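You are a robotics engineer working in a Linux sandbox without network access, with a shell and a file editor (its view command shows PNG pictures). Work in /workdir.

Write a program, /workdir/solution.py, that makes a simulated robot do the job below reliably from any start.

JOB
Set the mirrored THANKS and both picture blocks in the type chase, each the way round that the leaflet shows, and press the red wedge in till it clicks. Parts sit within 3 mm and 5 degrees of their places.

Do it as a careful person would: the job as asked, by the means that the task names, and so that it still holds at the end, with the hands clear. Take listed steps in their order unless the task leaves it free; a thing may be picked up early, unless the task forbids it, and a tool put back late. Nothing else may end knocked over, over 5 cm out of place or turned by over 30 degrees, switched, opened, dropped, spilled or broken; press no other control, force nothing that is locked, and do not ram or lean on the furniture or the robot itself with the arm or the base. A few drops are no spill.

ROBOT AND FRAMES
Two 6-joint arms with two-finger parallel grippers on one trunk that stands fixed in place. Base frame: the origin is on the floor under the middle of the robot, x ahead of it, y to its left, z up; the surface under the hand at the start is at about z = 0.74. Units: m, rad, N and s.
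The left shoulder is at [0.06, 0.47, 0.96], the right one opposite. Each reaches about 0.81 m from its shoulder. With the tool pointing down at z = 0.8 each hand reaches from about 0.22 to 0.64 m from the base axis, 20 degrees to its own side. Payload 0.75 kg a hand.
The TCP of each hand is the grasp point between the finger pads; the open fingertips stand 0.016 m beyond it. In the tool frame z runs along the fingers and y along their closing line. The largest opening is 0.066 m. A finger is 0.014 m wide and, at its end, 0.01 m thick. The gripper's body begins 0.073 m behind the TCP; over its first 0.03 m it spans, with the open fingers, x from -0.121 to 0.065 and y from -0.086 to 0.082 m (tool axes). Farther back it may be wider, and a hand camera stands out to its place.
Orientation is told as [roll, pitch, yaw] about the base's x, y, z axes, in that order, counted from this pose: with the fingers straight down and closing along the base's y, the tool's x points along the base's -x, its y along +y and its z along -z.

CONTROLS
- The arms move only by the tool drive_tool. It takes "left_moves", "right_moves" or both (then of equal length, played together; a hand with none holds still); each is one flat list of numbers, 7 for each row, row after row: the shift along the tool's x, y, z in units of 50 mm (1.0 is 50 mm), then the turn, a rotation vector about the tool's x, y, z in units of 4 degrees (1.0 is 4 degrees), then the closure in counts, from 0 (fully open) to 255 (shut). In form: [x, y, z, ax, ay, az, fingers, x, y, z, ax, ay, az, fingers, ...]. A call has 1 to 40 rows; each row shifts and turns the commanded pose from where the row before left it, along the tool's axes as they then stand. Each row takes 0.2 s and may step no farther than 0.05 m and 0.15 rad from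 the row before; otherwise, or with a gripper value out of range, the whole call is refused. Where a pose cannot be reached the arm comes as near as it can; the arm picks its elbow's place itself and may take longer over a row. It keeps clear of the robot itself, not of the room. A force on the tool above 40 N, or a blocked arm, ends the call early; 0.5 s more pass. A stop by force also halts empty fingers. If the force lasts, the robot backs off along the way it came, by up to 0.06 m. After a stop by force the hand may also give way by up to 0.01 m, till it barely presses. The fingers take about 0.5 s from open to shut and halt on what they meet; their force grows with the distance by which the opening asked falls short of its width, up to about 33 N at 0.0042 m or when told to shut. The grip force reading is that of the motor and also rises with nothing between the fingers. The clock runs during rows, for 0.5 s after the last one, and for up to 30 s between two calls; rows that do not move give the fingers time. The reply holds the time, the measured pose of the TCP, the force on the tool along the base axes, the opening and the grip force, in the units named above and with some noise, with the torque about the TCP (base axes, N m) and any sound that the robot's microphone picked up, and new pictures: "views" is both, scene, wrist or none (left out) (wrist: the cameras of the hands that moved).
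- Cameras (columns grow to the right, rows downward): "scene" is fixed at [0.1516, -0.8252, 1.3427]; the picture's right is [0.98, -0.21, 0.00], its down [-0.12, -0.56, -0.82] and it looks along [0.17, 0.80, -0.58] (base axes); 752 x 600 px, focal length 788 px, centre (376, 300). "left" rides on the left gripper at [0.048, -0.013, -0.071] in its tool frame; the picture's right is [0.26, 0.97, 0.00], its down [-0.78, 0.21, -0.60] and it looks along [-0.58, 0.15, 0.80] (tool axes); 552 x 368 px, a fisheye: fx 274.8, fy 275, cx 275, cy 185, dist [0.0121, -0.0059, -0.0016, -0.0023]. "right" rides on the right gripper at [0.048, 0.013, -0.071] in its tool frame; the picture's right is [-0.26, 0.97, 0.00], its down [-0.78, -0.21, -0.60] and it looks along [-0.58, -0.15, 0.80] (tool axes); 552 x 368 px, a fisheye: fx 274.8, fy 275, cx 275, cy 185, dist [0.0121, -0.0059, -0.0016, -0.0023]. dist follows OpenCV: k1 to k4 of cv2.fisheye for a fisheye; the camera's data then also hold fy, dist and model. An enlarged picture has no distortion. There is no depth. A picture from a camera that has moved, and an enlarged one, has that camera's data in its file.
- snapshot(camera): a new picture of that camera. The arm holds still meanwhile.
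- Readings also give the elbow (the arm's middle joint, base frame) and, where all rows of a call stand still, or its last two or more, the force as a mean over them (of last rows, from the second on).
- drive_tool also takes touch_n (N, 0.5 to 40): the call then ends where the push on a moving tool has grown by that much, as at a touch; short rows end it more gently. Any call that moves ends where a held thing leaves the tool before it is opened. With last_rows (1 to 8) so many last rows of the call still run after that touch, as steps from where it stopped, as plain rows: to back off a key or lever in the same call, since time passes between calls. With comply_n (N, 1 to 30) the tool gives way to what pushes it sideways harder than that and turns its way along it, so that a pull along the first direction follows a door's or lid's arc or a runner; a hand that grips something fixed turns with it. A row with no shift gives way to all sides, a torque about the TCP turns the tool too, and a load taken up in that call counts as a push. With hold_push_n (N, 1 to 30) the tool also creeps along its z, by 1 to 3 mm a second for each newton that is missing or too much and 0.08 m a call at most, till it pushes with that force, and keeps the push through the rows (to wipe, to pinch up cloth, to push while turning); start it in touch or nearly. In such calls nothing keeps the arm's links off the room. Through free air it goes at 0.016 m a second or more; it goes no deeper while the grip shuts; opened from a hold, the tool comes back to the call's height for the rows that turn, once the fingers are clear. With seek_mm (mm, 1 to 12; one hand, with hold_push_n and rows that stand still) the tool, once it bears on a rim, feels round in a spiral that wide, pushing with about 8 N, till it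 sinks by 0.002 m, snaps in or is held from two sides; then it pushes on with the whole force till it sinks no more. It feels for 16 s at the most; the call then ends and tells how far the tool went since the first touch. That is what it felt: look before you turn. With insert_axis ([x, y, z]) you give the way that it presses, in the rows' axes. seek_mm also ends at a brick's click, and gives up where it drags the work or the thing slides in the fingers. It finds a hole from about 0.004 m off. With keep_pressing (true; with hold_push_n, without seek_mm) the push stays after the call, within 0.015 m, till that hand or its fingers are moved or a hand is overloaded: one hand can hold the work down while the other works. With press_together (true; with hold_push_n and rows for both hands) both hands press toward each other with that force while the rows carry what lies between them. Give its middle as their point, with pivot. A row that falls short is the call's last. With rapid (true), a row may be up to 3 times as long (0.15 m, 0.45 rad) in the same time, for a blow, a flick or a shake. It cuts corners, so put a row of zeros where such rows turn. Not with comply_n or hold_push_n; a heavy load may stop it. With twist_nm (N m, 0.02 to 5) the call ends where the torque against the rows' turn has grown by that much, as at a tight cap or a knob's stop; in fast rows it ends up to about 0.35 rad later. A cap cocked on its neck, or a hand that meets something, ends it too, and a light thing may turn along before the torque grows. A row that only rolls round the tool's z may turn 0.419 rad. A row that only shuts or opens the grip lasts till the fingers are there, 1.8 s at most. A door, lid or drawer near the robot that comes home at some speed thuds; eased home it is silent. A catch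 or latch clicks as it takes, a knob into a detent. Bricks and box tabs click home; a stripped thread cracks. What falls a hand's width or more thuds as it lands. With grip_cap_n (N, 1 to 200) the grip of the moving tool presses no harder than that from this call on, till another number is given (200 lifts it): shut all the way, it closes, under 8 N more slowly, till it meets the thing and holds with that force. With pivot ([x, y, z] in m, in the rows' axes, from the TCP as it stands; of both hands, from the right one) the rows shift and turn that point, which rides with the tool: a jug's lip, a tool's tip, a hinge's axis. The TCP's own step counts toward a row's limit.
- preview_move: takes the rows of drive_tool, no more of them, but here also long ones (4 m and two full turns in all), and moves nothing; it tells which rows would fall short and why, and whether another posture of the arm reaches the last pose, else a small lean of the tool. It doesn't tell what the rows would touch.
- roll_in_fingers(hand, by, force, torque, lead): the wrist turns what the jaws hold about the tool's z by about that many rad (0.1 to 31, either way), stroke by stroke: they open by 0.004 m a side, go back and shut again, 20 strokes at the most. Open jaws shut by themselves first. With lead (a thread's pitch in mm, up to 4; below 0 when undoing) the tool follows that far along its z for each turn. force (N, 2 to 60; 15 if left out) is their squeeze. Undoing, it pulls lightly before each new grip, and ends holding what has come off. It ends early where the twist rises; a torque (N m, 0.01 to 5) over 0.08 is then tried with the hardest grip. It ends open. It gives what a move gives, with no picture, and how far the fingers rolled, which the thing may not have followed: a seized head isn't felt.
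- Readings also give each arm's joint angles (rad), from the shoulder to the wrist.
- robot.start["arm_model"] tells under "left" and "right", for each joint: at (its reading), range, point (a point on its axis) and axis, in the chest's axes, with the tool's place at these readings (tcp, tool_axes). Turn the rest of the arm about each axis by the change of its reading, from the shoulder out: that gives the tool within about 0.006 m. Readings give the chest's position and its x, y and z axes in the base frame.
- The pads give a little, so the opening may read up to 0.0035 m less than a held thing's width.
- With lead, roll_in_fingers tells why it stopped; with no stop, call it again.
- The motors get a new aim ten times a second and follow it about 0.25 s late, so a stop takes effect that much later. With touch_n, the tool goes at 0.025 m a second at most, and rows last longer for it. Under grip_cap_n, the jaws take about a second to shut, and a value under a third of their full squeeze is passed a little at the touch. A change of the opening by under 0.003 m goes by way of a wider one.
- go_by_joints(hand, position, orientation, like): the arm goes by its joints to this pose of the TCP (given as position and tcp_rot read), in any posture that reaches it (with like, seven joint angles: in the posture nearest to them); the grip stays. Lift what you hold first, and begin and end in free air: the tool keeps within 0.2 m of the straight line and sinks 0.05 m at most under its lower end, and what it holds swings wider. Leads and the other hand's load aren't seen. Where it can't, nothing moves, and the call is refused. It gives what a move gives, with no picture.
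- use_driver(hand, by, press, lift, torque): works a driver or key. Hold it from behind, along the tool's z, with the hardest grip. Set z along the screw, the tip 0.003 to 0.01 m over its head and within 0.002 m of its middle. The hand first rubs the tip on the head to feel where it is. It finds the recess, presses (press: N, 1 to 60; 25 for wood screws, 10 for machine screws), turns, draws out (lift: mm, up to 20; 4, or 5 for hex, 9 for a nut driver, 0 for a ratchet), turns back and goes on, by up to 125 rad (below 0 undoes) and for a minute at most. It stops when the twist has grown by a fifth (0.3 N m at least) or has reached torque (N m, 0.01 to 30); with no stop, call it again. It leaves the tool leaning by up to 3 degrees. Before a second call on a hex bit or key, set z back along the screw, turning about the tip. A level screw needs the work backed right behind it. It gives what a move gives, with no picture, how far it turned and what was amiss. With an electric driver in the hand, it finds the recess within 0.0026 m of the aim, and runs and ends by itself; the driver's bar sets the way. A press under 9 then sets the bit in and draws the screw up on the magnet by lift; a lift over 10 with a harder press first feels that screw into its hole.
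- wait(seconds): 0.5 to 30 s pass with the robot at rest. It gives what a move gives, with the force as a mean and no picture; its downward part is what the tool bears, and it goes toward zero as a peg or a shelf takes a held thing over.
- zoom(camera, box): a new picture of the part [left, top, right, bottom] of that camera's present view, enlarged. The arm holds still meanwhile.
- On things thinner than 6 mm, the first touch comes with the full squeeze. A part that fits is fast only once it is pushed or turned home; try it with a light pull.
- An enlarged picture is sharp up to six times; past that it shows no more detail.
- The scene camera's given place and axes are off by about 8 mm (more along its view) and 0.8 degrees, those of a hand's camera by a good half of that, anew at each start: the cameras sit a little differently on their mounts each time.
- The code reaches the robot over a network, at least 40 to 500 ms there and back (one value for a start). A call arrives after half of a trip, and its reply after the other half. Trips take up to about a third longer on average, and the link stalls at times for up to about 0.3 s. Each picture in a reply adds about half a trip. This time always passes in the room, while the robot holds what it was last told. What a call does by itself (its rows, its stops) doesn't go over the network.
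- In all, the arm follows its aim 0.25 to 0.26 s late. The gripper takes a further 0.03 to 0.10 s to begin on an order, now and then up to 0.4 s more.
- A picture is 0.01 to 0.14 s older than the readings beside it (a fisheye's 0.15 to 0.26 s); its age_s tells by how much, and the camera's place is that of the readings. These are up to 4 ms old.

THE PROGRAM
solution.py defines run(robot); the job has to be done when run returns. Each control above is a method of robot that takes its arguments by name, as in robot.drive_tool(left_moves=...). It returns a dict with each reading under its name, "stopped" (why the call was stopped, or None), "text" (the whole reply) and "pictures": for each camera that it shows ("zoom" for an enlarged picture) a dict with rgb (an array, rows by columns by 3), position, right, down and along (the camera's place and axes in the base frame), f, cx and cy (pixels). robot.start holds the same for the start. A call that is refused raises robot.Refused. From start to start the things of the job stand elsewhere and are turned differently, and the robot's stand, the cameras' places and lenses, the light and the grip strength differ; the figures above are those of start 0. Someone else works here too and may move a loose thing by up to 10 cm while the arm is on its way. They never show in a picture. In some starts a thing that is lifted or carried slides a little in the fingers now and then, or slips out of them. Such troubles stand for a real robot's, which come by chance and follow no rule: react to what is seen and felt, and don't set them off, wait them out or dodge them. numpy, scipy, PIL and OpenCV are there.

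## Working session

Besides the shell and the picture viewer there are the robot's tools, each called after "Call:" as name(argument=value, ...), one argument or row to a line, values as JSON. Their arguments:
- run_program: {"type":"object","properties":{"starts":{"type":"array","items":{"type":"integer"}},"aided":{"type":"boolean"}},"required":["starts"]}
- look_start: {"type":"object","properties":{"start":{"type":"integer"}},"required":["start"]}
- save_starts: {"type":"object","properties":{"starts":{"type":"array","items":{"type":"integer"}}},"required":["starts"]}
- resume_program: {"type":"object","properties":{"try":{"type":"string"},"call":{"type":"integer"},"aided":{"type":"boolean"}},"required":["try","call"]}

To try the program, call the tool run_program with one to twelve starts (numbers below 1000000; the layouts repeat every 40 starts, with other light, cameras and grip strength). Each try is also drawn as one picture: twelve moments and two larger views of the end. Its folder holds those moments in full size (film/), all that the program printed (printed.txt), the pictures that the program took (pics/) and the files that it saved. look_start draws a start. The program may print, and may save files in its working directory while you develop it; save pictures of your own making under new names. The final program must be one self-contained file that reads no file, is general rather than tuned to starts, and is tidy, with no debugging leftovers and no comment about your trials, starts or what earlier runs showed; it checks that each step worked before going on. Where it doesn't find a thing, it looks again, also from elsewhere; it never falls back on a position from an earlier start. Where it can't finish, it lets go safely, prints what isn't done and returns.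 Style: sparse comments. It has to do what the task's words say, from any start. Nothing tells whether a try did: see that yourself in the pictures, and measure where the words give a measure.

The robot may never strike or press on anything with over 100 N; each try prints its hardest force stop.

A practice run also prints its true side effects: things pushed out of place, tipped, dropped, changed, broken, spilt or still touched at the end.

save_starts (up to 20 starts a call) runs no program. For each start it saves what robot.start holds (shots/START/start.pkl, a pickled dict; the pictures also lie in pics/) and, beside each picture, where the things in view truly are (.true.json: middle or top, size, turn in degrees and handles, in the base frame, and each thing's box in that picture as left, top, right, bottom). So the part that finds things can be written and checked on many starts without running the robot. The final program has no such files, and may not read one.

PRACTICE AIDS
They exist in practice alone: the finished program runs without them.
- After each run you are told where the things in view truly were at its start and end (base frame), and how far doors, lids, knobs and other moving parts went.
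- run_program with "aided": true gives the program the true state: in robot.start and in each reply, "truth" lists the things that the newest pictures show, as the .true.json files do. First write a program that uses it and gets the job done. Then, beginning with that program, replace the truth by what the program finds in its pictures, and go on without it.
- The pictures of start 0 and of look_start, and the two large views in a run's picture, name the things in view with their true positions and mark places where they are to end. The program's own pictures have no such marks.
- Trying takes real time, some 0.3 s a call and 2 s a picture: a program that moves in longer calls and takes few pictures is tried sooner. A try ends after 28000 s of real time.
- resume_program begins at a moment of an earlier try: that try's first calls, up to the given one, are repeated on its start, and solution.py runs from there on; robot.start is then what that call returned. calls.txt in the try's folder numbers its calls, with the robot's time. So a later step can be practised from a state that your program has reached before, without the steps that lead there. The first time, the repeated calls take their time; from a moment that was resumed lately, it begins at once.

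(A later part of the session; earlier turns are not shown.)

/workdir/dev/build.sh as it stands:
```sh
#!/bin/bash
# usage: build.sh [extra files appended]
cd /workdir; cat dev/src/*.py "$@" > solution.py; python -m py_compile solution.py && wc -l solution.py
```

View /workdir/v/m.png

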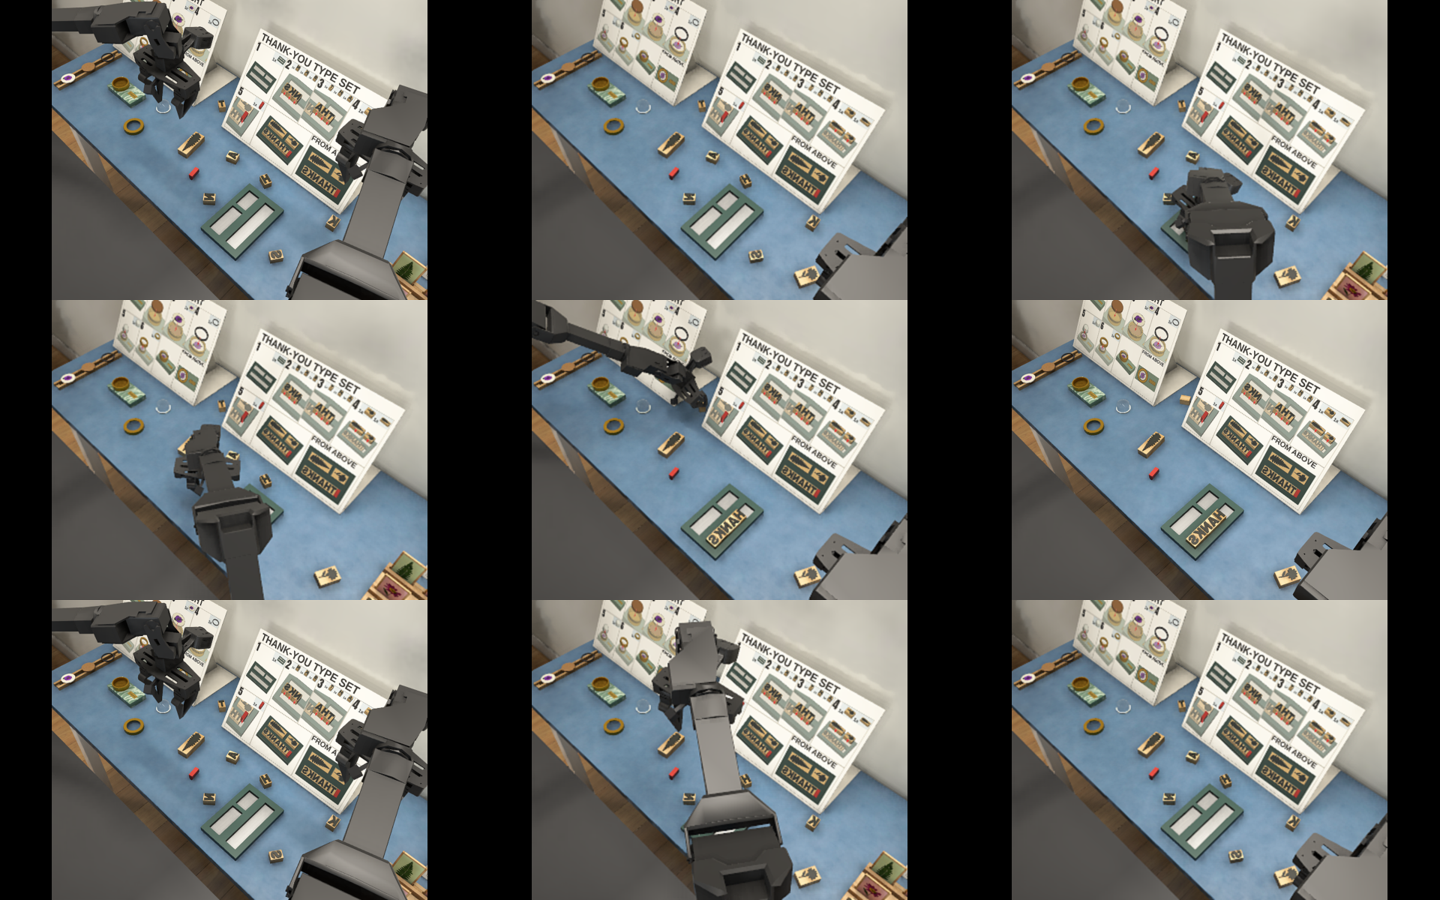

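```bash
cd /workdir; cat dev/src/g_job.py
```

```text
# ---------------------------------------------------------------- the job

CARRY, RIM = 41.0, CHASE_SIZE[2] - FLOOR_Z
CHASE_SLACK = (5, 5, 3, 0.012, 0.012, 0.03)
SNUG, SEATED, PERCHED = (2, 2, 2, 0.008, 0.008, 0.05), (3, 0.5, 0.7, 0.008, 0.008, 0.02), (4, 4, 2, 0.1, 0.1, 0.1)


def surroundings(name, pose, margin):
    low, high = SHAPES[name].bounds
    return apply(pose, box(low[0] - margin, high[0] + margin, low[1] - margin, high[1] + margin, low[2], high[2]))


def misplacement(name, pose):
    """How a pose in the chase's frame differs from the part's place there."""
    return min(map(offset, inv(seat(name)) @ pose @ turn(z=ways_round(name))), key=lambda miss: norm(miss[3:]))


def perches(name):
    """Steps from a part's place to poses in which it rides on the rim: level, or with one side up."""
    pitch, roll = np.arcsin(np.minimum(RIM / np.array(SIZES[name][:2]), 0.42))
    return shift(z=RIM / np.array([1, 2, 2, 2, 2])) @ turn([0, roll, -roll, 0, 0], [0, 0, 0, pitch, -pitch])


def rise(name, step):
    """How far a step lifts the part's highest-going corner."""
    return (apply(step, SHAPES[name].corners) - SHAPES[name].corners)[:, 2].max()


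class Job(Planner):
    """Moves the parts, checking each step with the hand's camera."""

    def __init__(self, robot):
        super().__init__(robot)
        self.last_seen, self.home, self.lost_chase, self.pull_due = {}, None, False, True
        self.searches = 0

    @property
    def clicked(self):
        return bool(self.sounds) and self.sounds[-1] != 'pop'

    def refit(self, view, name, slack, *stages):
        """Fits a part from one set of guesses after another, till the fit is good."""
        scene, fits = self.scene(view), []
        for guesses in stages:
            fits += [view.match(name, guess, slack, scene) for guess in guesses]
            fit = max(fits, key=lambda fit: fit.score * min(fit.count, 80))
            if fit.score > 0.65:
                break
        return fit

    def put_chase(self, chase):
        self.things.update({name: chase @ pose for name, pose in self.seated.items()}, chase=chase)

    def over_chase(self, name, pose):
        return gap(name, resting(name, pose), {'chase': self.things['chase']}) < -5

    def see_chase(self, view):
        """Fits the chase where it is expected and, as long as that is poor, from ever farther off."""
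        chase, fits = self.things['chase'], []
        for steps in ([(0, 0)], [(-4, 0), (4, 0), (0, -4), (0, 4)], itertools.product((-15, -9, 9, 15), (-4, 0, 4))):
            for step in steps:
                self.put_chase(chase @ shift(*step))
                scene = self.scene(view)
                fits.append(view.fit('chase', scene['chase'], CHASE_SLACK, scene, anchor=levelled(chase)))
            fit = max(fits, key=lambda fit: fit.score * fit.worst)
            if fit.worst > (0.45 if len(fits) == 1 else 0.3):
                break
        if fit.score < 0.35 or fit.worst < 0.22:
            self.put_chase(chase)
            self.lost_chase = True
            raise Trouble('the chase is not where it was')
        self.put_chase(fit.pose)

    def see_load(self, view):
        """Measures how the part sits between the fingers, where it may have slid or swung."""
        arm = view.arm

        def slipped(*choices):
            x, z, angle = np.reshape(np.meshgrid(*choices), (3, -1))
            return arm.tool @ shift(x, 0, z + TIP - 4) @ turn(y=angle) @ shift(z=4 - TIP) @ arm.held

        closing = abs(arm.held[1, :3])
        fit = self.refit(view, arm.load, (*3 - 2 * closing, *0.01 + 0.07 * closing), [arm.part],
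                         slipped((-5, 0, 5), (-8, 0, 5), (-0.2, 0, 0.2)),
                         slipped((-3, 3), (0, 5), (-0.7, -0.45, 0.45, 0.7)))
        if fit.score < 0.35:
            raise Trouble(f'the {arm.load} does not sit in the fingers as expected')
        arm.held = inv(arm.tool) @ fit.pose

    def see_part(self, view, name, either_way):
        """Looks for a part near its place, where it may also lie the other way round."""
        pose = self.things.pop(name)
        ways = np.array([0, 180] if either_way and pose[2, 2] > 0.8 else [0])
        scene = self.scene(view)
        found = view.recognise(name, pose, 14, np.add.outer(ways, (-8, 0, 8)).ravel(), scene)
        if best_quality(found) < 0.25:
            # In strong glare the search fails, but the edges still show.
            found = [view.match(name, pose, LEVEL, scene, 4)]
            if found[0].score < 0.33:
                raise Trouble(f'the {name} is not where it was')
        rough = best_fit(view.fit(name, found[0].pose, LEVEL, scene, reach) for reach in (1, 3))
        fits = [view.fit(name, way, SNUG, scene, 1) for way in spun(name, rough.pose, ways * DEG)]
        self.things[name] = best_fit(fits).pose

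    def see_way_up(self):
        """The H's bar is only a hair above its middle, which shows from straight above alone."""
        view = self.look(self.arms, self.things['H'][:2, 3], 150, 35, (0, 0))
        if view:
            self.see_part(view, 'H', True)

    def take_hold(self, move):
        """Grips a thing; tells False if the closer look calls for a new plan."""
        name, grasp, arm = move.name, move.grasp, move.grasp.arm
        planned = self.things[name]
        self.travel(arm, arm.joints_for(shift(z=HOVER) @ planned @ move.twist @ grasp.pose),
                    closure=closure_for(opening_for(grasp, move.twist)))
        if name == 'chase':
            self.see_chase(arm.zoom(surroundings(name, planned, 5)))
        else:
            self.see_part(arm.zoom(surroundings(name, planned, 18)), name, name not in ('H', 'N', 'wedge'))
        if norm(offset(inv(planned) @ self.things[name])[3:]) > 0.2:
            return False
        pose = self.things[name] @ move.twist
        arm.reach(shift(z=17) @ pose @ grasp.pose, step=8)
        arm.reach(pose @ grasp.pose)
        arm.open_to(0)
        arm.play([])
        if abs(arm.opening + 1 - grasp.width) > 2.5:
            raise Trouble(f'the fingers did not close on the sides of the {name}')
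        if name != 'chase':
            arm.load, arm.held = name, inv(grasp.pose)
            arm.held[[0, 2], 3] = (inv(arm.tool) @ pose)[[0, 2], 3]
            del self.things[name]
            self.seated.pop(name, None)
        return True

    def lift(self, arm):
        """Raises the load; one in the row is first eased off its neighbour, which it would drag along."""
        bottom = apply(arm.part, SHAPES[arm.load].corners)[:, 2].min()
        if arm.load in LETTERS and 'wedge' not in self.seated and bottom < TABLE_Z + CHASE_SIZE[2]:
            if self.over_chase(arm.load, arm.part):
                arm.go(shift(*2.5 * self.things['chase'][:3, 0]) @ arm.tool, 1)
        arm.go(shift(z=max(TABLE_Z + CARRY - bottom, 0)) @ arm.tool, 8)

    def let_go(self, arm):
        """Opens and rises; a wedge that has clicked is let go at once, since any move could work it loose."""
        name, arm.load = arm.load, None
        if name:
            self.things[name] = arm.part
        if name != 'wedge' or not self.clicked:
            arm.relax()
        above = shift(z=CARRY) @ arm.tool
        arm.open_to(arm.opening + 1 + ALLOWANCE)
        arm.go(above, 6, rest=2)

    def lower(self, arm, goal):
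        """Feels the way down to a pose for the load, or to a click, and tells where that stops relative to it."""
        places, trim, heard = [(inv(goal) @ arm.part)[:3, 3]], arm.trim, len(self.sounds)
        while places[-1][2] > 0 and (len(places) < 4 or places[-1][2] < places[-3][2] - 1):
            arm.go(goal @ shift(z=max(places[-1][2] - 3, -2)) @ inv(arm.held), 1.5)
            places.append((inv(goal) @ arm.part)[:3, 3])
            if len(self.sounds) > heard:
                break
        arm.trim = trim
        return places[-1]

    def feel_in(self, arm, goal):
        """Lowers the load into a pocket; if it bears on the rim, slides it about there till it sinks."""
        place = first = self.lower(arm, goal)
        sweeps = [(0, 1), (0, -1), (1, 0), (-1, 0), (0, 1), (0, -1)][:6 if arm.load in POCKETS else 2]
        for sweep in np.multiply(sweeps, np.where(first[:2] > 0, -2.5, 2.5)):
            if not RIM - 3.5 < place[2] < RIM + 3:
                break
            arm.go(goal @ shift(*sweep, place[2]) @ inv(arm.held), 0.7, push=4)
            place = (inv(goal) @ arm.part)[:3, 3]
            if place[2] < first[2] - 1.5:
                place = first = self.lower(arm, goal @ shift(*place[:2] / 2))
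        return first

    def set_down(self, arm, pose):
        name = arm.load
        self.stopovers.append((name, pose[:2, 3]))
        self.lift(arm)
        planned = pose @ inv(arm.held)
        self.travel(arm, arm.joints_for(shift(z=CARRY) @ planned))
        with suppress(Trouble):
            self.see_load(arm.zoom(surroundings(name, arm.part, 8)))
        if self.room.clearance(pose @ inv(arm.held)) < TIGHTEST:
            pose = planned @ arm.held
        arm.go(shift(z=6) @ pose @ inv(arm.held))
        if self.lower(arm, shift(z=-3) @ pose)[2] > 11:
            raise Trouble(f'something is in the way of the {name}')
        self.let_go(arm)
        self.things[name] = resting(name, self.things[name])

    def pull(self, arm, pose):
        """Slides the gripped chase over the table bit by bit, with more force whenever it stalls."""
        start, step = arm.tool, (pose - self.things['chase'])[:2, 3]
        self.pulls, self.lost_chase = self.pulls + 1, True
        way, gone, force = unit(step), 0, 6
        while gone < norm(step) - 5 and force < 26:
            arm.go(shift(*way * min(gone + 7, norm(step))) @ start, drag=force * way)
            before, gone = gone, way @ (arm.tool - start)[:2, 3]
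            force += 1.5 * (gone - before < 2.5)
        self.put_chase(shift(*(arm.tool - start)[:2, 3]) @ self.things['chase'])
        self.let_go(arm)

    def insert(self, arm):
        """Lowers the load into its pocket; a letter goes in a little to the side and is slid home."""
        name = arm.load
        slid = name in LETTERS and [*LETTERS, 'wedge'][LETTERS.index(name) + 1] not in self.seated
        overruns = [misplacement(letter, self.seated[letter])[0] for letter in LETTERS if letter in self.seated]
        spare = max([0] + overruns[-1:])
        entry, bias = seat(name) @ shift(x=(4 + spare) * slid + spare / 2 * (name == 'wedge')), np.zeros(2)

        def above(height):
            return self.things['chase'] @ entry @ shift(*bias, height) @ inv(arm.held)

        def hover(height):
            arm.go(above(height), rest=2)
            view, held = arm.zoom(surroundings(name, arm.part, 32)), arm.held
            self.see_load(view)
            self.see_chase(view)
            swing = norm(offset(inv(held) @ arm.held)[3:])
            if swing > 0.05 and self.strain([Grasp(arm, UPRIGHT, 0, 0, 0)], above(0)[None]).min() == np.inf:
                raise Trouble(f'the {name} has swung too far in the fingers')
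            arm.reach(above(height))

        miss = misplacement(name, inv(self.things['chase']) @ arm.part)
        if name == 'wedge' or self.setbacks[name].total() > 1 or norm(miss[:2]) > 6 or norm(miss[3:]) > 0.2:
            self.lift(arm)
            self.travel(arm, arm.joints_for(above(CARRY - FLOOR_Z)))
            hover(GLYPH_Z + 8)
            hover(GLYPH_Z + 4 if name in LETTERS and not slid or name == 'wedge' else RIM + 6)
        for _ in range(8):
            miss = self.feel_in(arm, self.things['chase'] @ entry @ shift(*bias))
            if miss[2] < RIM - 3.5:
                break
            bias = np.clip(bias - 0.4 * (miss[:2] + bias), -1.5, 1.5)
            hover(max(miss[2], RIM) + 6)
        else:
            raise Trouble(f'the {name} does not go into its pocket')
        place = self.things['chase'] @ seat(name)
        if slid:
            for x in (1.5, -1, -2, -3):
                arm.go(place @ shift(x, 0, min(miss[2] + 1, 4)) @ inv(arm.held), 1)
                if (inv(place) @ arm.part)[0, 3] < 0:
                    break
        if name == 'wedge':
            self.press(arm)
        self.let_go(arm)
        view = arm.zoom(surroundings(name, self.things[name], 40))
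        self.see_chase(view)
        if self.sits(view, name) < 1:
            self.inspect([name])

    def press(self, arm):
        """Pushes down ever harder till the wedge clicks."""
        for push in range(4, 28, 4):
            if not self.clicked:
                arm.follow([arm.q], push=push, rest=2)

    def press_again(self):
        """Presses the wedge with the shut fingertips; if it still doesn't click, it is to be set anew."""
        grasps = self.grasps('wedge')
        grasp = grasps[self.seat_costs('wedge', grasps, self.things['chase'][None]).argmin()]
        arm, top = grasp.arm, seat('wedge') @ shift(z=8) @ grasp.pose
        self.travel(arm, arm.joints_for(shift(z=HOVER - 8) @ self.things['chase'] @ top), closure=closure_for(8))
        self.see_chase(arm.zoom(surroundings('wedge', self.things['wedge'], 60)))
        for height in (12, 6, 3, 0):
            arm.go(shift(z=height) @ self.things['chase'] @ top, 2)
        self.press(arm)
        arm.relax()
        arm.go(shift(z=HOVER) @ arm.tool, 6)
        if not self.clicked:
            del self.seated['wedge']
            raise Trouble('the wedge does not click')

    def sits(self, view, name):
        """1 if a view shows the part down in its place, -1 if it shows otherwise, 0 if it can't tell."""
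        chase, scene = self.things['chase'], self.scene(view)
        along = misplacement(name, inv(chase) @ self.things[name])[0] * (name in LETTERS)
        place = chase @ seat(name) @ shift(along, 0, 0.7)
        fit = self.refit(view, name, SEATED, [place], place @ shift(x=[-3, 3]))
        if fit.count < 25 or view.likeness(name, place, scene) is None:
            return 0
        if fit.score < 0.25 or not self.in_place(name, fit.pose):
            return -1
        for perch in place @ perches(name):
            rival = view.match(name, perch, PERCHED, scene)
            raised, level = (view.likeness(name, one.pose, scene) or 0 for one in (rival, fit))
            if rival.score > fit.score + 0.04 and raised > level + 0.01 and rise(name, inv(place) @ rival.pose) > 3.5:
                return -1
        self.things[name], self.seated[name] = fit.pose, inv(chase) @ fit.pose
        return 1

    def in_place(self, name, pose):
        """Till the wedge closes the row, the letters may stand a little apart."""
        miss = misplacement(name, inv(self.things['chase']) @ pose)
        play = 4.5 if name in LETTERS and not self.clicked else 2.7
        return -2.7 < miss[0] < play and abs(miss[1:3]).max() < 2 and norm(miss[3:]) < 4 * DEG

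    def inspect(self, names):
        """Views parts in the chase from side after side, till two more views speak for each than against it."""
        votes = Counter()
        for side in SIDES + SIDES[:2]:
            doubtful = [name for name in names if abs(votes[name]) < 2]
            if not doubtful:
                break
            middle = np.mean([seat(name)[:3, 3] for name in doubtful], axis=0) * 0.7
            view = self.look(self.arms, apply(self.things['chase'], middle), 190, 100, side)
            if view:
                self.see_chase(view)
                votes.update({name: self.sits(view, name) for name in doubtful})
        astray = [name for name in names if votes[name] <= 0]
        for name in astray:
            self.seated.pop(name, None)
            self.last_seen[name] = self.things.pop(name)
        if astray:
            raise Trouble('not in place: ' + ', '.join(astray))

    def carry_out(self, move):
        if move.cost == np.inf:
            self.pull_due = True
            raise Trouble(f'no hand can bring the {move.name} to its place')
        arm, setbacks = move.grasp.arm, self.setbacks[move.name]
        try:
            if not self.take_hold(move):
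                return
            if move.name == 'chase':
                self.pull(arm, move.to)
            elif move.to is None:
                self.insert(arm)
            else:
                self.set_down(arm, move.to)
                setbacks.clear()
        except Trouble:
            setbacks[arm, move.grasp.quarter] += 1
            self.mishaps[move.name, arm, move.grasp.quarter, move.grasp.tilt] += 1
            raise

    def put_aside(self, arm):
        """Sets the load down on the nearest free place."""
        places, crowding = self.free_places(arm.load, {}, FACES)
        costs = self.strain([Grasp(arm, inv(arm.held), 0, 0, 0)], places)[0] + crowding
        costs += norm((places - arm.part)[:, :3, 3], axis=1) / 300
        self.set_down(arm, places[costs.argmin()])

    def free_hands(self):
        for arm in self.arms:
            if arm.load and arm.opening > 5:
                self.put_aside(arm)
            elif arm.load:
                self.last_seen[arm.load], arm.load = arm.part, None
            if arm.tool[2, 3] < TABLE_Z + HOVER + TIP:
                self.let_go(arm)

    def seek(self):
        """Looks for lost things where they were last seen, and then all over the table."""
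        if self.lost_chase:
            views = [self.look(self.arms, self.things['chase'][:2, 3], 380, 200, side) for side in SIDES[:2]]
            self.put_chase(self.find_chase([view for view in views if view]))
            self.lost_chase, self.pull_due = False, True
        lost = [name for name in self.missing if name in self.last_seen]
        for name in lost:
            near = middle_of(name, self.last_seen[name])[:2]
            if name in self.missing and self.over_chase(name, self.last_seen[name]):
                self.examine([name], near, SIZES[name][0] / 2 + 10)
                if name in self.things and self.in_place(name, self.things[name]):
                    self.seated[name] = inv(self.things['chase']) @ self.things[name]
            if name in self.missing:
                views = [self.look(self.arms, near, 330, 160, side) for side in SIDES[:2]]
                self.find_lost(lost, [view for view in views if view], near)
        if self.missing:
            self.searches += 1
            views = [view for arm in self.arms for view in self.scan(arm, SIDES[self.searches % len(SIDES)])]
            self.find_lost(lost, views, self.things['chase'][:2, 3])
            if set(self.missing) - set(lost):
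                self.find_parts(views)
        if self.missing:
            raise Trouble('not in sight: ' + ', '.join(self.missing))

    def step(self):
        """Does the next thing that is due; tells True when all is done."""
        self.free_hands()
        if not self.views:
            self.survey()
            self.home = self.things['chase']
        self.last_seen.update(self.things)
        names = [name for name in ORDER if name not in self.seated]
        if self.missing or self.lost_chase:
            self.seek()
        elif 'wedge' in self.seated and set(names) & set(LETTERS):
            self.carry_out(self.plan('wedge', {'chase': self.things['chase']}))
        elif names and self.pull_due:
            move, blocking = self.plan_pull(names, self.home)
            self.pull_due = bool(move)
            if move:
                self.carry_out(self.plan(blocking[0], {'chase': move.to}) if blocking else move)
        elif names:
            if names == ['wedge']:
                self.inspect(list(self.seated))
            elif names[0] == 'H':
                self.see_way_up()
            self.carry_out(self.plan(names[0]))
        elif not self.clicked:
            self.press_again()
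        else:
            self.inspect(ORDER)
            return True
        return False

    def work(self):
        troubles = Counter()
        for _ in range(120):
            try:
                if self.step():
                    break
            except (Trouble, ValueError) as trouble:
                print(f'Trouble: {trouble}.')
                troubles[str(trouble)] += 1
                if troubles[str(trouble)] == 5 or troubles.total() == 25:
                    break
        self.withdraw()
        undone = [f'the {name} is not in its place' for name in ORDER if name not in self.seated]
        undone += ['the wedge has not clicked'] * (not self.clicked)
        print('Not done: ' + '; '.join(undone) + '.' if undone else 'The type is set and the wedge has clicked.')

    def withdraw(self):
        for _ in range(3):
            try:
                self.free_hands()
                for arm in self.arms:
                    self.park(arm)
                return
            except (Trouble, ValueError) as trouble:
                print(f'Trying again: {trouble}.')


def run(robot):
    Job(robot).work()
```

```bash
cd /workdir; cat dev/src/a_geometry.py dev/src/b_vision.py
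```

```text
"""Sets the mirrored THANKS, the two picture blocks and the red wedge in the type chase.

Lengths are in mm, angles in rad, poses are 4 x 4 matrices. The frame of a part or of the
chase has its origin in the middle of the underside; a part is the right way round when its
axes are those of the chase.
"""
import itertools
import re
from collections import Counter, defaultdict, namedtuple
from contextlib import suppress
from functools import lru_cache

import cv2
import numpy as np
from numpy.linalg import inv, norm
from scipy.ndimage import distance_transform_edt, gaussian_filter, map_coordinates
from scipy.optimize import least_squares
from scipy.signal import fftconvolve
from scipy.spatial import ConvexHull
from scipy.spatial.transform import Rotation

DEG = np.pi / 180
TABLE_Z = 740.0
TIP = 16.0
CHASE_SIZE = (175.0, 115.9, 15.0)
FLOOR_Z = 6.0
POCKETS = {'row': (-71.4, 71.45, -41.5, -10.35), 'fern': (-71.4, 9.48, 10.4, 43.6),
           'daisy': (20.27, 71.45, 10.4, 43.6)}
LETTERS = 'SKNAHT'
WOOD_Z, GLYPH_Z = 20.3, 23.0
SIZES = {'S': (20.5, 30, WOOD_Z), 'K': (22.5, 30, WOOD_Z), 'N': (21.8, 30, WOOD_Z),
         'A': (24.0, 30, WOOD_Z), 'H': (21.2, 30, WOOD_Z), 'T': (19.8, 30, WOOD_Z),
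         'fern': (80.0, 32, WOOD_Z), 'daisy': (50.0, 32, WOOD_Z), 'wedge': (12.0, 30, 20.7)}
WEDGE_FOOT, WEDGE_KNEE = 5.0, 7.4

# Outlines of the raised faces, x,y in 0.1 mm; a semicolon begins a hole.
GLYPHS = {
    'S': '-20,125 -39,119 -64,103 -75,86 -82,69 -82,49 -29,49 -21,68 -9,76 5,76 20,70 25,60 22,47 '
         '13,41 -52,22 -74,3 -85,-23 -88,-49 -84,-70 -76,-91 -51,-116 -12,-126 38,-121 68,-104 '
         '85,-74 88,-39 33,-39 30,-59 22,-66 11,-70 -16,-67 -25,-62 -28,-53 -21,-42 -3,-34 '
         '38,-24 57,-14 75,4 86,38 84,72 67,103 36,122 13,125',
    'K': '-95,125 -33,21 -97,-125 -30,-125 9,-35 40,-68 40,-125 97,-125 97,125 40,125 40,23 -24,125',
    'N': '-94,125 -94,-125 -40,-125 39,-3 39,-125 94,-125 94,125 40,125 -39,3 -39,125',
    'A': '36,125 -36,125 -105,-125 -43,-125 -33,-90 34,-90 43,-125 105,-125; 1,52 21,-35 -20,-35',
    'H': '-91,125 -91,-125 -33,-125 -33,-30 33,-30 33,-125 91,-125 91,125 33,125 33,34 -33,34 -33,125',
    'T': '-84,125 -84,63 -27,63 -27,-125 27,-125 27,63 84,63 84,125',
    'fern': '-375,-36 -348,-83 -323,-108 -301,-100 -287,-62 -261,-109 -228,-145 -206,-107 -201,-76 '
            '-164,-129 -147,-123 -133,-83 -106,-117 -91,-123 -67,-77 -34,-112 -8,-65 24,-100 52,-59 '
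            '80,-80 102,-44 134,-70 160,-38 187,-51 208,-27 233,-37 253,-20 274,-26 294,-11 '
            '314,-19 376,5 329,27 311,22 296,38 271,30 253,49 227,38 207,63 179,47 161,75 140,66 '
            '129,49 107,89 80,78 68,111 57,122 35,107 17,81 3,123 -7,134 -28,117 -51,77 -64,112 '
            '-78,123 -101,108 -109,86 -118,120 -142,146 -182,81 -194,124 -214,142 -234,118 '
            '-257,70 -290,105 -308,98 -340,47 -345,2',
    'daisy': '219,28 186,42 199,66 197,82 178,84 142,71 140,109 126,130 105,116 84,133 64,102 '
             '43,108 35,98 35,72 43,46 -4,49 -39,31 -56,15 -45,2 -107,6 -60,36 -26,84 -16,109 '
             '-55,101 -90,83 -126,43 -140,12 -217,23 -220,14 -112,-9 16,-16 -6,-40 -16,-67 -1,-75 '
             '29,-73 23,-113 35,-134 64,-112 82,-122 97,-109 118,-123 138,-86 174,-100 181,-79 '
             '173,-52 210,-36 193,-7 214,13'}

TABLE, GREEN, STEEL, WOOD = (100, 132, 170), (62, 88, 76), (205, 200, 195), (215, 178, 122)
METAL, RED, BLACK, GLARE = (92, 92, 88), (195, 62, 52), (42, 42, 43), (245, 245, 245)


class Trouble(Exception):
    """A step went wrong, and the scene has to be looked at anew."""


class Blocked(Trouble):
    """An arm could not go where it was sent."""


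# ---------------------------------------------------------------- poses

def shift(x=0.0, y=0.0, z=0.0):
    steps = np.stack(np.broadcast_arrays(x, y, z), -1)
    pose = np.zeros(steps.shape[:-1] + (4, 4)) + np.eye(4)
    pose[..., :3, 3] = steps
    return pose


def turn(x=0.0, y=0.0, z=0.0):
    vectors = np.stack(np.broadcast_arrays(x, y, z), -1)
    pose = np.zeros(vectors.shape[:-1] + (4, 4)) + np.eye(4)
    pose[..., :3, :3] = Rotation.from_rotvec(vectors.reshape(-1, 3)).as_matrix().reshape(vectors.shape + (3,))
    return pose


def nudge(step):
    return shift(*step[:3]) @ turn(*step[3:])


def offset(pose):
    return np.r_[pose[:3, 3], Rotation.from_matrix(pose[:3, :3]).as_rotvec()]


def blend(first, second, share):
    return first @ nudge(offset(inv(first) @ second) * share)


def flat(x, y, yaw=0.0):
    return shift(x, y, TABLE_Z) @ turn(z=yaw)


def yaw_of(pose):
    return np.arctan2(pose[1, 0] - pose[0, 1], pose[0, 0] + pose[1, 1])


def levelled(pose):
    return flat(pose[0, 3], pose[1, 3], yaw_of(pose))


def apply(pose, points):
    if np.ndim(points) == 1:
        return apply(pose, [points])[..., 0, :]
    return np.asarray(points, float) @ np.swapaxes(pose[..., :3, :3], -1, -2) + pose[..., None, :3, 3]


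def unit(vectors):
    return vectors / (norm(vectors, axis=-1, keepdims=True) + 1e-12)


def box(x0, x1, y0, y1, z0, z1):
    return np.array(list(itertools.product((x0, x1), (y0, y1), (z0, z1))), float)


def grid(xs, ys, z):
    return np.stack(np.broadcast_arrays(xs[:, None], ys, z), -1)


UPRIGHT, DOWN = np.eye(4), turn(y=np.pi)
# Turns that lay a part on each of its faces.
FACES = turn(np.array([0, 0, 0, 90, -90, 180]) * DEG, np.array([0, 90, -90, 0, 0, 0]) * DEG)


# ---------------------------------------------------------------- shapes

class Shape:
    """Coloured convex solids, perhaps with a raised glyph, and points along all their edges."""

    def __init__(self, solids, glyph=None, spacing=1.5, lowest=-np.inf):
        self.solids, self.glyph, edges = [], None, []
        for corners, colour in solids:
            hull = ConvexHull(corners)
            self.solids.append((np.unique(hull.equations.round(5), axis=0), np.array(colour, float)))
            for i, j in itertools.combinations(range(len(hull.simplices)), 2):
                shared = sorted(set(hull.simplices[i]) & set(hull.simplices[j]))
                if len(shared) == 2 and hull.equations[i, :3] @ hull.equations[j, :3] < 0.99:
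                    edges.append(corners[shared])
        if glyph:
            rings = [np.array([p.split(',') for p in ring.split()], np.int32) for ring in glyph.split(';')]
            self.glyph = np.zeros((400, 900), np.uint8)
            cv2.fillPoly(self.glyph, [ring + (450, 200) for ring in rings], 1)
            for ring, z in itertools.product(rings, (WOOD_Z, GLYPH_Z)):
                ring = np.c_[ring / 10, np.full(len(ring), z)]
                edges += list(np.stack([ring, np.roll(ring, 1, axis=0)], 1))
        points, tangents = [], []
        for a, b in edges:
            count = max(1, int(norm(b - a) / spacing))
            points += [a + (b - a) * (k + 0.5) / count for k in range(count)]
            tangents += [unit(b - a)] * count
        keep = np.array(points)[:, 2] > lowest
        self.points, self.tangents = np.array(points)[keep], np.array(tangents)[keep]
        corners = np.concatenate([corners for corners, _ in solids] + edges)
        self.corners = corners[ConvexHull(corners).vertices]
        self.bounds = corners.min(0), corners.max(0)

    def cast(self, eye, rays, up):
        """Distance and colour at which rays from the eye meet the shape."""
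        depth, colours = np.full(len(rays), np.inf), np.zeros((len(rays), 3))
        for planes, colour in self.solids:
            slope = rays @ planes[:, :3].T + 1e-12
            reach = -(planes[:, :3] @ eye + planes[:, 3]) / slope
            entries = np.where(slope < 0, reach, -np.inf)
            entry = entries.max(1)
            hit = (entry > 0) & (entry < depth) & (entry < np.where(slope > 0, reach, np.inf).min(1))
            light = np.where(planes[:, :3] @ up > 0.6, 1.0, 0.5)
            depth[hit], colours[hit] = entry[hit], light[entries[hit].argmax(1), None] * colour
        if self.glyph is not None:
            for z in np.linspace(GLYPH_Z, WOOD_Z + 0.02, 6):
                reach = (z - eye[2]) / (rays[:, 2] + 1e-12)
                cell = np.clip((eye[:2] + reach[:, None] * rays[:, :2]) * 10 + (450.5, 200.5), 0, (899, 399))
                hit = self.glyph[cell[:, 1].astype(int), cell[:, 0].astype(int)] > 0
                hit &= (reach > 0) & (reach < depth)
                depth[hit], colours[hit] = reach[hit], np.multiply(METAL, 1.0 if z == GLYPH_Z else 0.6)
        return depth, colours


def part_shape(name):
    x, y, z = np.multiply(SIZES[name], (0.5, 0.5, 1))
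    if name == 'wedge':
        foot = box(-WEDGE_FOOT / 2, WEDGE_FOOT / 2, -y, y, 0, 0)[::2]
        return Shape([(np.r_[box(-x, x, -y, y, WEDGE_KNEE, z), foot], RED)], spacing=0.8)
    return Shape([(box(-x, x, -y, y, 0, z), WOOD)], GLYPHS[name])


def chase_shape():
    x, y, z = np.multiply(CHASE_SIZE, (0.5, 0.5, 1))
    row, fern, daisy = POCKETS.values()
    bars = [(-x, x, -y, row[2]), (-x, x, row[3], fern[2]), (-x, x, fern[3], y),
            (-x, row[0], -y, y), (row[1], x, -y, y), (fern[1], daisy[0], row[3], y)]
    solids = [(box(*bar, 0 if k != 1 else 1, z), GREEN) for k, bar in enumerate(bars)]
    solids += [(box(*pocket, FLOOR_Z - 0.1, FLOOR_Z), STEEL) for pocket in POCKETS.values()]
    return Shape(solids, spacing=3.0)


def finger_corners(side, opening):
    """One finger's end in the tool's frame."""
    return np.array([(x, side * (opening / 2 + y), TIP - s) for s in (0, 75)
                     for x in (5 + 0.19 * s, -5 - 0.376 * s) for y in (0.106 * s, 1.7 + 0.457 * s)])


def middle_of(name, pose):
    return apply(pose, np.mean(SHAPES[name].bounds, axis=0))


def stances(name, turns=FACES):
    """The part turned in these ways, and standing with its middle over the origin."""
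    return shift(*-middle_of(name, turns)[:, :2].T, -apply(turns, SHAPES[name].corners)[..., 2].min(1)) @ turns


def lies(name):
    """The ways a part may lie, likeliest first: face up, so but leaning on something, and both on other faces."""
    angles = np.arcsin(np.minimum(GLYPH_Z / (abs(FACES[:, :2, :3]) @ SIZES[name]), 0.5))
    leaning = turn(angles[:, 1:] * (1, -1, 0, 0), angles[:, :1] * (0, 0, 1, -1)) @ FACES[:, None]
    return [stances(name, turns) for turns in (FACES[:1], leaning[0], FACES[1:], np.concatenate(leaning[1:]))]


def resting(name, pose):
    """The nearest pose in which the part lies flat on the table."""
    stance = max(stances(name), key=lambda stance: stance[2, :3] @ pose[2, :3])
    return flat(*middle_of(name, pose)[:2], yaw_of(pose @ inv(stance))) @ stance


def spun(name, pose, angle):
    """A pose turned about the vertical through the thing's middle."""
    middle = shift(*middle_of(name, pose))
    return middle @ turn(z=angle) @ inv(middle) @ pose


def squared(name, pose):
    """The nearest pose in which the part doesn't lean."""
    level = resting(name, pose)
    return shift(*middle_of(name, pose) - middle_of(name, level)) @ level


SHAPES = {name: part_shape(name) for name in SIZES}
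SHAPES['chase'] = chase_shape()
SHAPES['tips'] = Shape([(finger_corners(side, 66.1), BLACK) for side in (1, -1)], spacing=0.7, lowest=TIP - 22)
SHAPES.update({side: Shape([(finger_corners(side, 0), BLACK)], spacing=20) for side in (1, -1)})


# ---------------------------------------------------------------- seeing

def features(rgb):
    """Warmth, redness and a little brightness: what tells the materials apart in sun and shade."""
    r, g, b = np.moveaxis(np.asarray(rgb, np.float32), -1, 0)
    total = r + g + b + 90
    return np.stack([(r - b) / total, 0.6 * (r + b - 2 * g) / total, 0.13 * np.log(total)], -1)


def render(scene, eye, rays):
    """Distance and colour along rays into a scene, which maps the names of shapes to poses."""
    depth, colours = np.full(len(rays), np.inf), np.tile(np.array(TABLE, float), (len(rays), 1))
    for name, pose in scene.items():
        near, seen = SHAPES[name].cast(apply(inv(pose), eye), rays @ pose[:3, :3], pose[2, :3])
        hit = near < depth
        depth[hit], colours[hit] = near[hit], seen[hit]
    return depth, colours


def correlation(image, pattern):
    """Normalised correlation of an image with a pattern at every place, channel by channel."""
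    pattern = pattern - pattern.mean((0, 1))
    rows, columns = pattern.shape[:2]
    mean, square = (cv2.blur(values, (columns, rows), anchor=(0, 0))[:1 - rows, :1 - columns]
                    for values in (image, image * image))
    spread = ((square - mean * mean).sum(-1, keepdims=True) + 2e-4) * rows * columns
    own = (pattern ** 2).sum() + 1e-9
    return fftconvolve(image, pattern[::-1, ::-1], 'valid', axes=(0, 1)) / np.sqrt(spread * own)


ALL_YAWS = np.arange(36) * 10 * DEG
LOOSE, LEVEL, FREE = (12, 12, 25, 0.08, 0.08, 0.1), (4, 4, 3, 0.008, 0.008, 0.1), (6, 6, 6, 0.2, 0.2, 0.2)
Fit = namedtuple('Fit', 'pose score count worst')
Find = namedtuple('Find', 'quality name pose stance')


def best_fit(fits):
    return max(fits, key=lambda fit: fit.score)


def best_quality(found):
    return max([one.quality for one in found], default=0)


class View:
    """An enlarged picture, with the pose of its camera and the arm and joint angles that it was taken with."""

    def __init__(self, picture, camera, arm=None, q=None):
        self.rgb, self.focal = picture['rgb'], picture['f']
        self.centre = np.array([picture['cx'], picture['cy']]) - 0.35
        self.camera, self.arm, self.q = camera, arm, q

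    @property
    @lru_cache(maxsize=4)
    def features(self):
        return features(cv2.GaussianBlur(self.rgb.astype(np.float32), (0, 0), 0.9))

    @property
    def eye(self):
        return self.camera[:3, 3]

    @property
    def scale(self):
        return self.focal / (self.eye[2] - TABLE_Z)

    @property
    def middle(self):
        return self.on_plane([np.divide(self.rgb.shape[1::-1], 2)], 0)[0, :2]

    def pixels(self, points):
        local = apply(inv(self.camera), points)
        return self.focal * local[..., :2] / np.maximum(local[..., 2:], 1e-6) + self.centre

    def rays(self, pixels):
        local = np.c_[(pixels - self.centre) / self.focal, np.ones(len(pixels))]
        return unit(local) @ self.camera[:3, :3].T

    def inside(self, pixels):
        return ((pixels > 1) & (pixels < np.subtract(self.rgb.shape[1::-1], 2))).all(-1)

    def sample(self, pixels):
        where = [pixels[..., 1], pixels[..., 0]]
        return np.stack([map_coordinates(self.features[..., k], where, order=1, mode='nearest')
                         for k in range(3)], -1)

    def on_plane(self, pixels, height):
        rays = self.rays(np.asarray(pixels))
        return self.eye + rays * ((TABLE_Z + height - self.eye[2]) / np.minimum(rays[:, 2:], -0.01))

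    def warp(self, image, corner, step, shape):
        """An image of this view, laid out on a plane: rows along the corner's x, columns along its y."""
        lens = np.array([[self.focal, 0, self.centre[0]], [0, self.focal, self.centre[1]], [0, 0, 1]])
        plane = lens @ (inv(self.camera) @ corner)[:3, [1, 0, 3]] * (step, step, 1)
        return cv2.warpPerspective(image, plane, tuple(shape[::-1]), flags=cv2.INTER_LINEAR | cv2.WARP_INVERSE_MAP)

    def blue(self):
        """The pixels that show the table top, less small patches such as those printed on a leaflet."""
        coldest = self.features[..., 0] <= np.percentile(self.features[..., 0], 10)
        usual = np.median(self.features[coldest], axis=0)
        warmth, redness, light = np.moveaxis(self.features - usual, -1, 0)
        mask = (warmth < max(0.045, -usual[0] / 2)) & (abs(redness) < 0.03) & (light > -0.09) & (usual[0] < -0.02)
        _, labels, stats, _ = cv2.connectedComponentsWithStats(cv2.erode(mask.astype(np.uint8), None))
        large = stats[labels, cv2.CC_STAT_AREA] > (50 * self.scale) ** 2
        return cv2.dilate(((labels > 0) & large).astype(np.uint8), None)

    def warm(self):
        """The pixels at or near wood or red."""
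        warmth = self.features[..., 0] - np.clip(np.median(self.features[..., 0]), -0.02, 0.02)
        return cv2.dilate((warmth > 0.085).astype(np.uint8), None, iterations=int(3 * self.scale))

    def silhouettes(self, things, margin):
        mask = np.zeros(self.rgb.shape[:2], np.uint8)
        for name, pose in things.items():
            corners = SHAPES[name].corners
            pixels = self.pixels(apply(pose, corners + margin * np.sign(corners - corners.mean(0))))
            if abs(pixels).max() < 5000:
                cv2.fillConvexPoly(mask, cv2.convexHull(pixels.astype(np.int32)), 1)
        return mask

    def search(self, name, stance, centre, radius, yaws, scene):
        """Matches a shape's expected look near a place, and gives (score, pose) for each yaw, best first."""
        corners = apply(stance, SHAPES[name].corners)
        step = 2.5 if name == 'chase' else 0.8
        half, reach = (abs(corners[:, :2]).max(0) / step).astype(int) + 4, int(radius / step)
        top, found = corners[:, 2].max() - 1, []
        cells = grid(*(np.arange(-n, n + 1) * step for n in half), top)
        image = cv2.GaussianBlur(self.features, (0, 0), 0.3 * step * self.focal / norm(self.eye - (*centre, TABLE_Z)))
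        image -= np.median(image[::8, ::8], (0, 1))
        for frame in flat(*centre, yaws):
            seen = self.warp(image, frame @ shift(*-(half + reach) * step, top), step, 2 * (half + reach) + 1)
            rays = unit(apply(frame, cells.reshape(-1, 3)) - self.eye)
            wanted = features(render({**scene, name: frame @ stance}, self.eye, rays)[1])
            wanted = gaussian_filter(wanted.reshape(cells.shape), (0.9, 0.9, 0))
            scores = np.maximum(correlation(seen, wanted).sum(-1), 0)
            if name in GLYPHS and stance[2, 2] > 0.95:
                # The glyph counts in any colours, since glare can turn it white.
                scores = np.sqrt(scores * norm(correlation(seen[5:-5, 5:-5], wanted[5:-5, 5:-5, :1]), axis=-1))
            best = np.array(np.unravel_index(scores.argmax(), scores.shape))
            found.append((scores.max(), frame @ shift(*(best - reach) * step) @ stance))
        return sorted(found, key=lambda one: -one[0])

    def identify(self, guesses, centre, radius, yaws=ALL_YAWS, scene=None):
        """The likeliest of these (name, stance) near a place, best first."""
        scene, matches, found = scene or {}, [], []
        around = self.sample(self.pixels(grid(*(c + np.linspace(-radius, radius, 15) for c in centre), TABLE_Z + 12)))
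        for name, stance in guesses:
            if name != 'wedge' or around[..., 1].max() > 0.06:
                matches += [(score, name, pose, stance)
                            for score, pose in self.search(name, stance, centre, radius, yaws, scene)[:6]]
        for score, name, pose, stance in sorted(matches, key=lambda match: -match[0]):
            if len(found) < 6 and score > 0.4 and not any(
                    one.stance is stance and one.name == name and norm(offset(inv(pose) @ one.pose)[3:]) < 0.4
                    for one in found):
                level = abs(stance[2, :3]).max() > 0.998 and apply(stance, SHAPES[name].corners)[:, 2].min() < 4
                if name == 'chase':
                    fit = self.fit(name, pose, LOOSE, scene, 6)
                elif level:
                    fit = self.match(name, pose, (np.reshape(LEVEL, (2, 3)) @ abs(stance[:3, :3])).ravel(), scene, 2)
                else:
                    rough = self.fit(name, pose, FREE, scene, max(3, SIZES[name][0] / 13))
                    fit = self.match(name, rough.pose, FREE, scene, 2)
                found.append(Find(score * fit.score, name, fit.pose, stance))
        return sorted(found, key=lambda one: -one.quality)

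    def recognise(self, name, pose, radius, yaws, scene):
        """Looks for a part near a pose, and turned by these angles from it."""
        centre, yaw = middle_of(name, pose)[:2], yaw_of(pose)
        stance = inv(flat(*centre, yaw)) @ pose
        return self.identify([(name, stance)], centre, radius, yaw + np.array(yaws) * DEG, scene)

    def likeness(self, name, pose, scene):
        """How well the colours follow a glyph, or the wedge's outline; None if that is hidden or washed out."""
        x, y, z = np.multiply(SIZES[name], (0.5, 0.5, 1))
        if name == 'wedge':
            points = np.mgrid[-x - 6:x + 7:2, -y - 4:y + 5:2, 3:z + 5:3].reshape(3, -1).T
        else:
            points = grid(np.arange(1 - x, x - 1, 0.7), np.arange(1 - y, y - 1, 0.7), z).reshape(-1, 3)
        points = apply(pose, points)
        rays, pixels = unit(points - self.eye), self.pixels(points)
        own, colours = render({name: pose}, self.eye, rays)
        shows = render({**scene, name: pose}, self.eye, rays)[0] >= own
        if name == 'wedge':
            keep, marked = self.inside(pixels), shows & (own < np.inf)
        else:
            keep, marked = self.inside(pixels) & shows & (rays @ pose[:3, 2] < -0.3), colours[:, 0] <= METAL[0]
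        seen = np.c_[self.sample(pixels), np.ones(len(pixels))]
        unwashed = keep & (seen[:, 2] < features(GLARE)[2])
        if np.sum(unwashed & marked) < 100:
            return None
        return max((np.std(seen[mask] @ np.linalg.lstsq(seen[mask], marked[mask], rcond=None)[0]) / np.std(marked[mask])
                    for mask in (keep, unwashed) if np.sum(mask & ~marked) >= 100), default=None)

    def outline(self, name, pose, scene):
        """The shape's edge points that should show, their normals in the picture and the step in colour."""
        shape, scene = SHAPES[name], {**scene, name: pose}
        local, points = shape.points, apply(pose, shape.points)
        pixels = self.pixels(points)
        along = unit(self.pixels(points + 0.1 * shape.tangents @ pose[:3, :3].T) - pixels)
        distance = norm(points - self.eye, axis=1)
        keep = self.inside(pixels) & (render(scene, self.eye, unit(points - self.eye))[0] > distance - 0.4)
        local, pixels, normals = local[keep], pixels[keep], along[keep] @ [[0, 1], [-1, 0]]
        scale = self.focal / np.median(distance)
        far = max(0.6 * scale, 2.0)
        probes = pixels + np.array([-far, -0.15 * scale, 0.15 * scale, far])[:, None, None] * normals
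        seen = features(render(scene, self.eye, self.rays(probes.reshape(-1, 2)))[1]).reshape(4, -1, 3)
        steps = seen[2] - seen[1]
        size = norm(steps, axis=1)
        clean = np.maximum(norm(seen[0] - seen[1], axis=1), norm(seen[3] - seen[2], axis=1)) < 0.6 * size
        keep = clean & (size > 0.055)
        return local[keep], normals[keep], steps[keep], scale

    def profiles(self, pixels, normals, steps, reach):
        """How much of the expected step shows at each half pixel across the edges."""
        places = np.arange(-np.ceil(reach) - 1.5, np.ceil(reach) + 1.6, 0.5)
        seen = self.sample(pixels[:, None] + places[:, None] * normals[:, None])
        level = np.einsum('ijk,ik->ij', seen, steps) / (steps ** 2).sum(1, keepdims=True)
        return places[3:-3], level[:, 6:] - level[:, :-6]

    def fit(self, name, guess, slack, scene=None, reach=3.0, anchor=None):
        """Fits a shape to the picture's edges; slack is the doubt about the anchor, in its own axes."""
        pose, scene = guess, scene or {}
        anchor = guess if anchor is None else anchor
        ranges = [r for r in (reach, reach / 2, reach / 4) if r > 0.7] + [0.7, 0.5]
        for stage, span in enumerate(ranges):
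            local, normals, steps, scale = self.outline(name, pose, scene)
            if len(local) < 12:
                return Fit(guess, 0.0, 0, 0.0)
            span = max(span * scale, 2.0)
            pixels = self.pixels(apply(pose, local))
            places, strength = self.profiles(pixels, normals, steps, span)
            rows, expected = np.arange(len(local)), np.zeros(len(local))
            if stage == 0:
                slides = list(itertools.product(np.linspace(-span, span, 31), repeat=2))
                moves = np.clip(slides @ normals.T, -span, span)
                votes = np.clip(strength, 0, 0.5)[rows, np.rint((moves - places[0]) * 2).astype(int)].sum(1)
                expected = moves[votes.argmax()]
            near = np.exp(-((places - expected[:, None]) / (span * (0.5 if stage == 0 else 1.2))) ** 2)
            best = np.clip((strength * near).argmax(1), 1, len(places) - 2)
            before, peak, after = (strength[rows, best + k] for k in (-1, 0, 1))
            found = places[best] + np.clip(0.25 * (after - before) / np.maximum(2 * peak - before - after, 1e-3), -1, 1)
            edges = pixels + found[:, None] * normals
            trust = np.clip(peak / 0.4 - 0.2, 0, 1) / (0.6 * scale) ** 2
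            # Blur moves every edge toward its dark side; by how much is fitted along with the pose.
            bloom = np.clip(5 * (self.sample(edges + 2 * normals) - self.sample(edges - 2 * normals))[:, 2], -1, 1)
            miss = expected - found
            for _ in range(4):
                weights = trust / (1 + (miss / max(0.2 * span, 0.5)) ** 2) ** 2
                now = self.pixels(apply(pose, local))
                slopes = np.array([((self.pixels(apply(pose @ nudge(step), local)) - now) * normals).sum(1) / 1e-4
                                   for step in np.eye(6) * 1e-4] + [bloom])
                miss = ((now - edges) * normals).sum(1)
                prior = 1 / np.square([*slack, 1.0])
                step = -np.linalg.solve(slopes * weights @ slopes.T + np.diag(prior),
                                        slopes @ (weights * miss) + prior * np.r_[offset(inv(anchor) @ pose), 0])
                pose, miss = pose @ nudge(step[:6]), miss + step @ slopes
        good = np.clip(peak / 0.25, 0, 1) * np.exp(-(miss / max(0.3 * scale, 1.0)) ** 2)
        # A fit that has slid along its long edges still scores well, but not on the edges across them.
        across = (normals @ np.array([np.cos(ALL_YAWS), np.sin(ALL_YAWS)])) ** 6
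        return Fit(pose, good.mean(), len(local), ((good @ across + 1) / (across.sum(0) + 2)).min())

    def match(self, name, guess, slack, scene, reach=3.0):
        """Fits a part, and scores it mainly by its likeness where that can be told."""
        fit = self.fit(name, guess, slack, scene, reach)
        likeness = self.likeness(name, fit.pose, scene)
        if likeness is None:
            return fit
        return fit._replace(score=max((1 + fit.score) / 2 - (2 if name == 'wedge' else 1) * (1 - likeness), 0))
```

```bash
cd /workdir; cp -r dev/src dev/src_old12; dev/build.sh dev/log.py
```

```text
1879 solution.py
```

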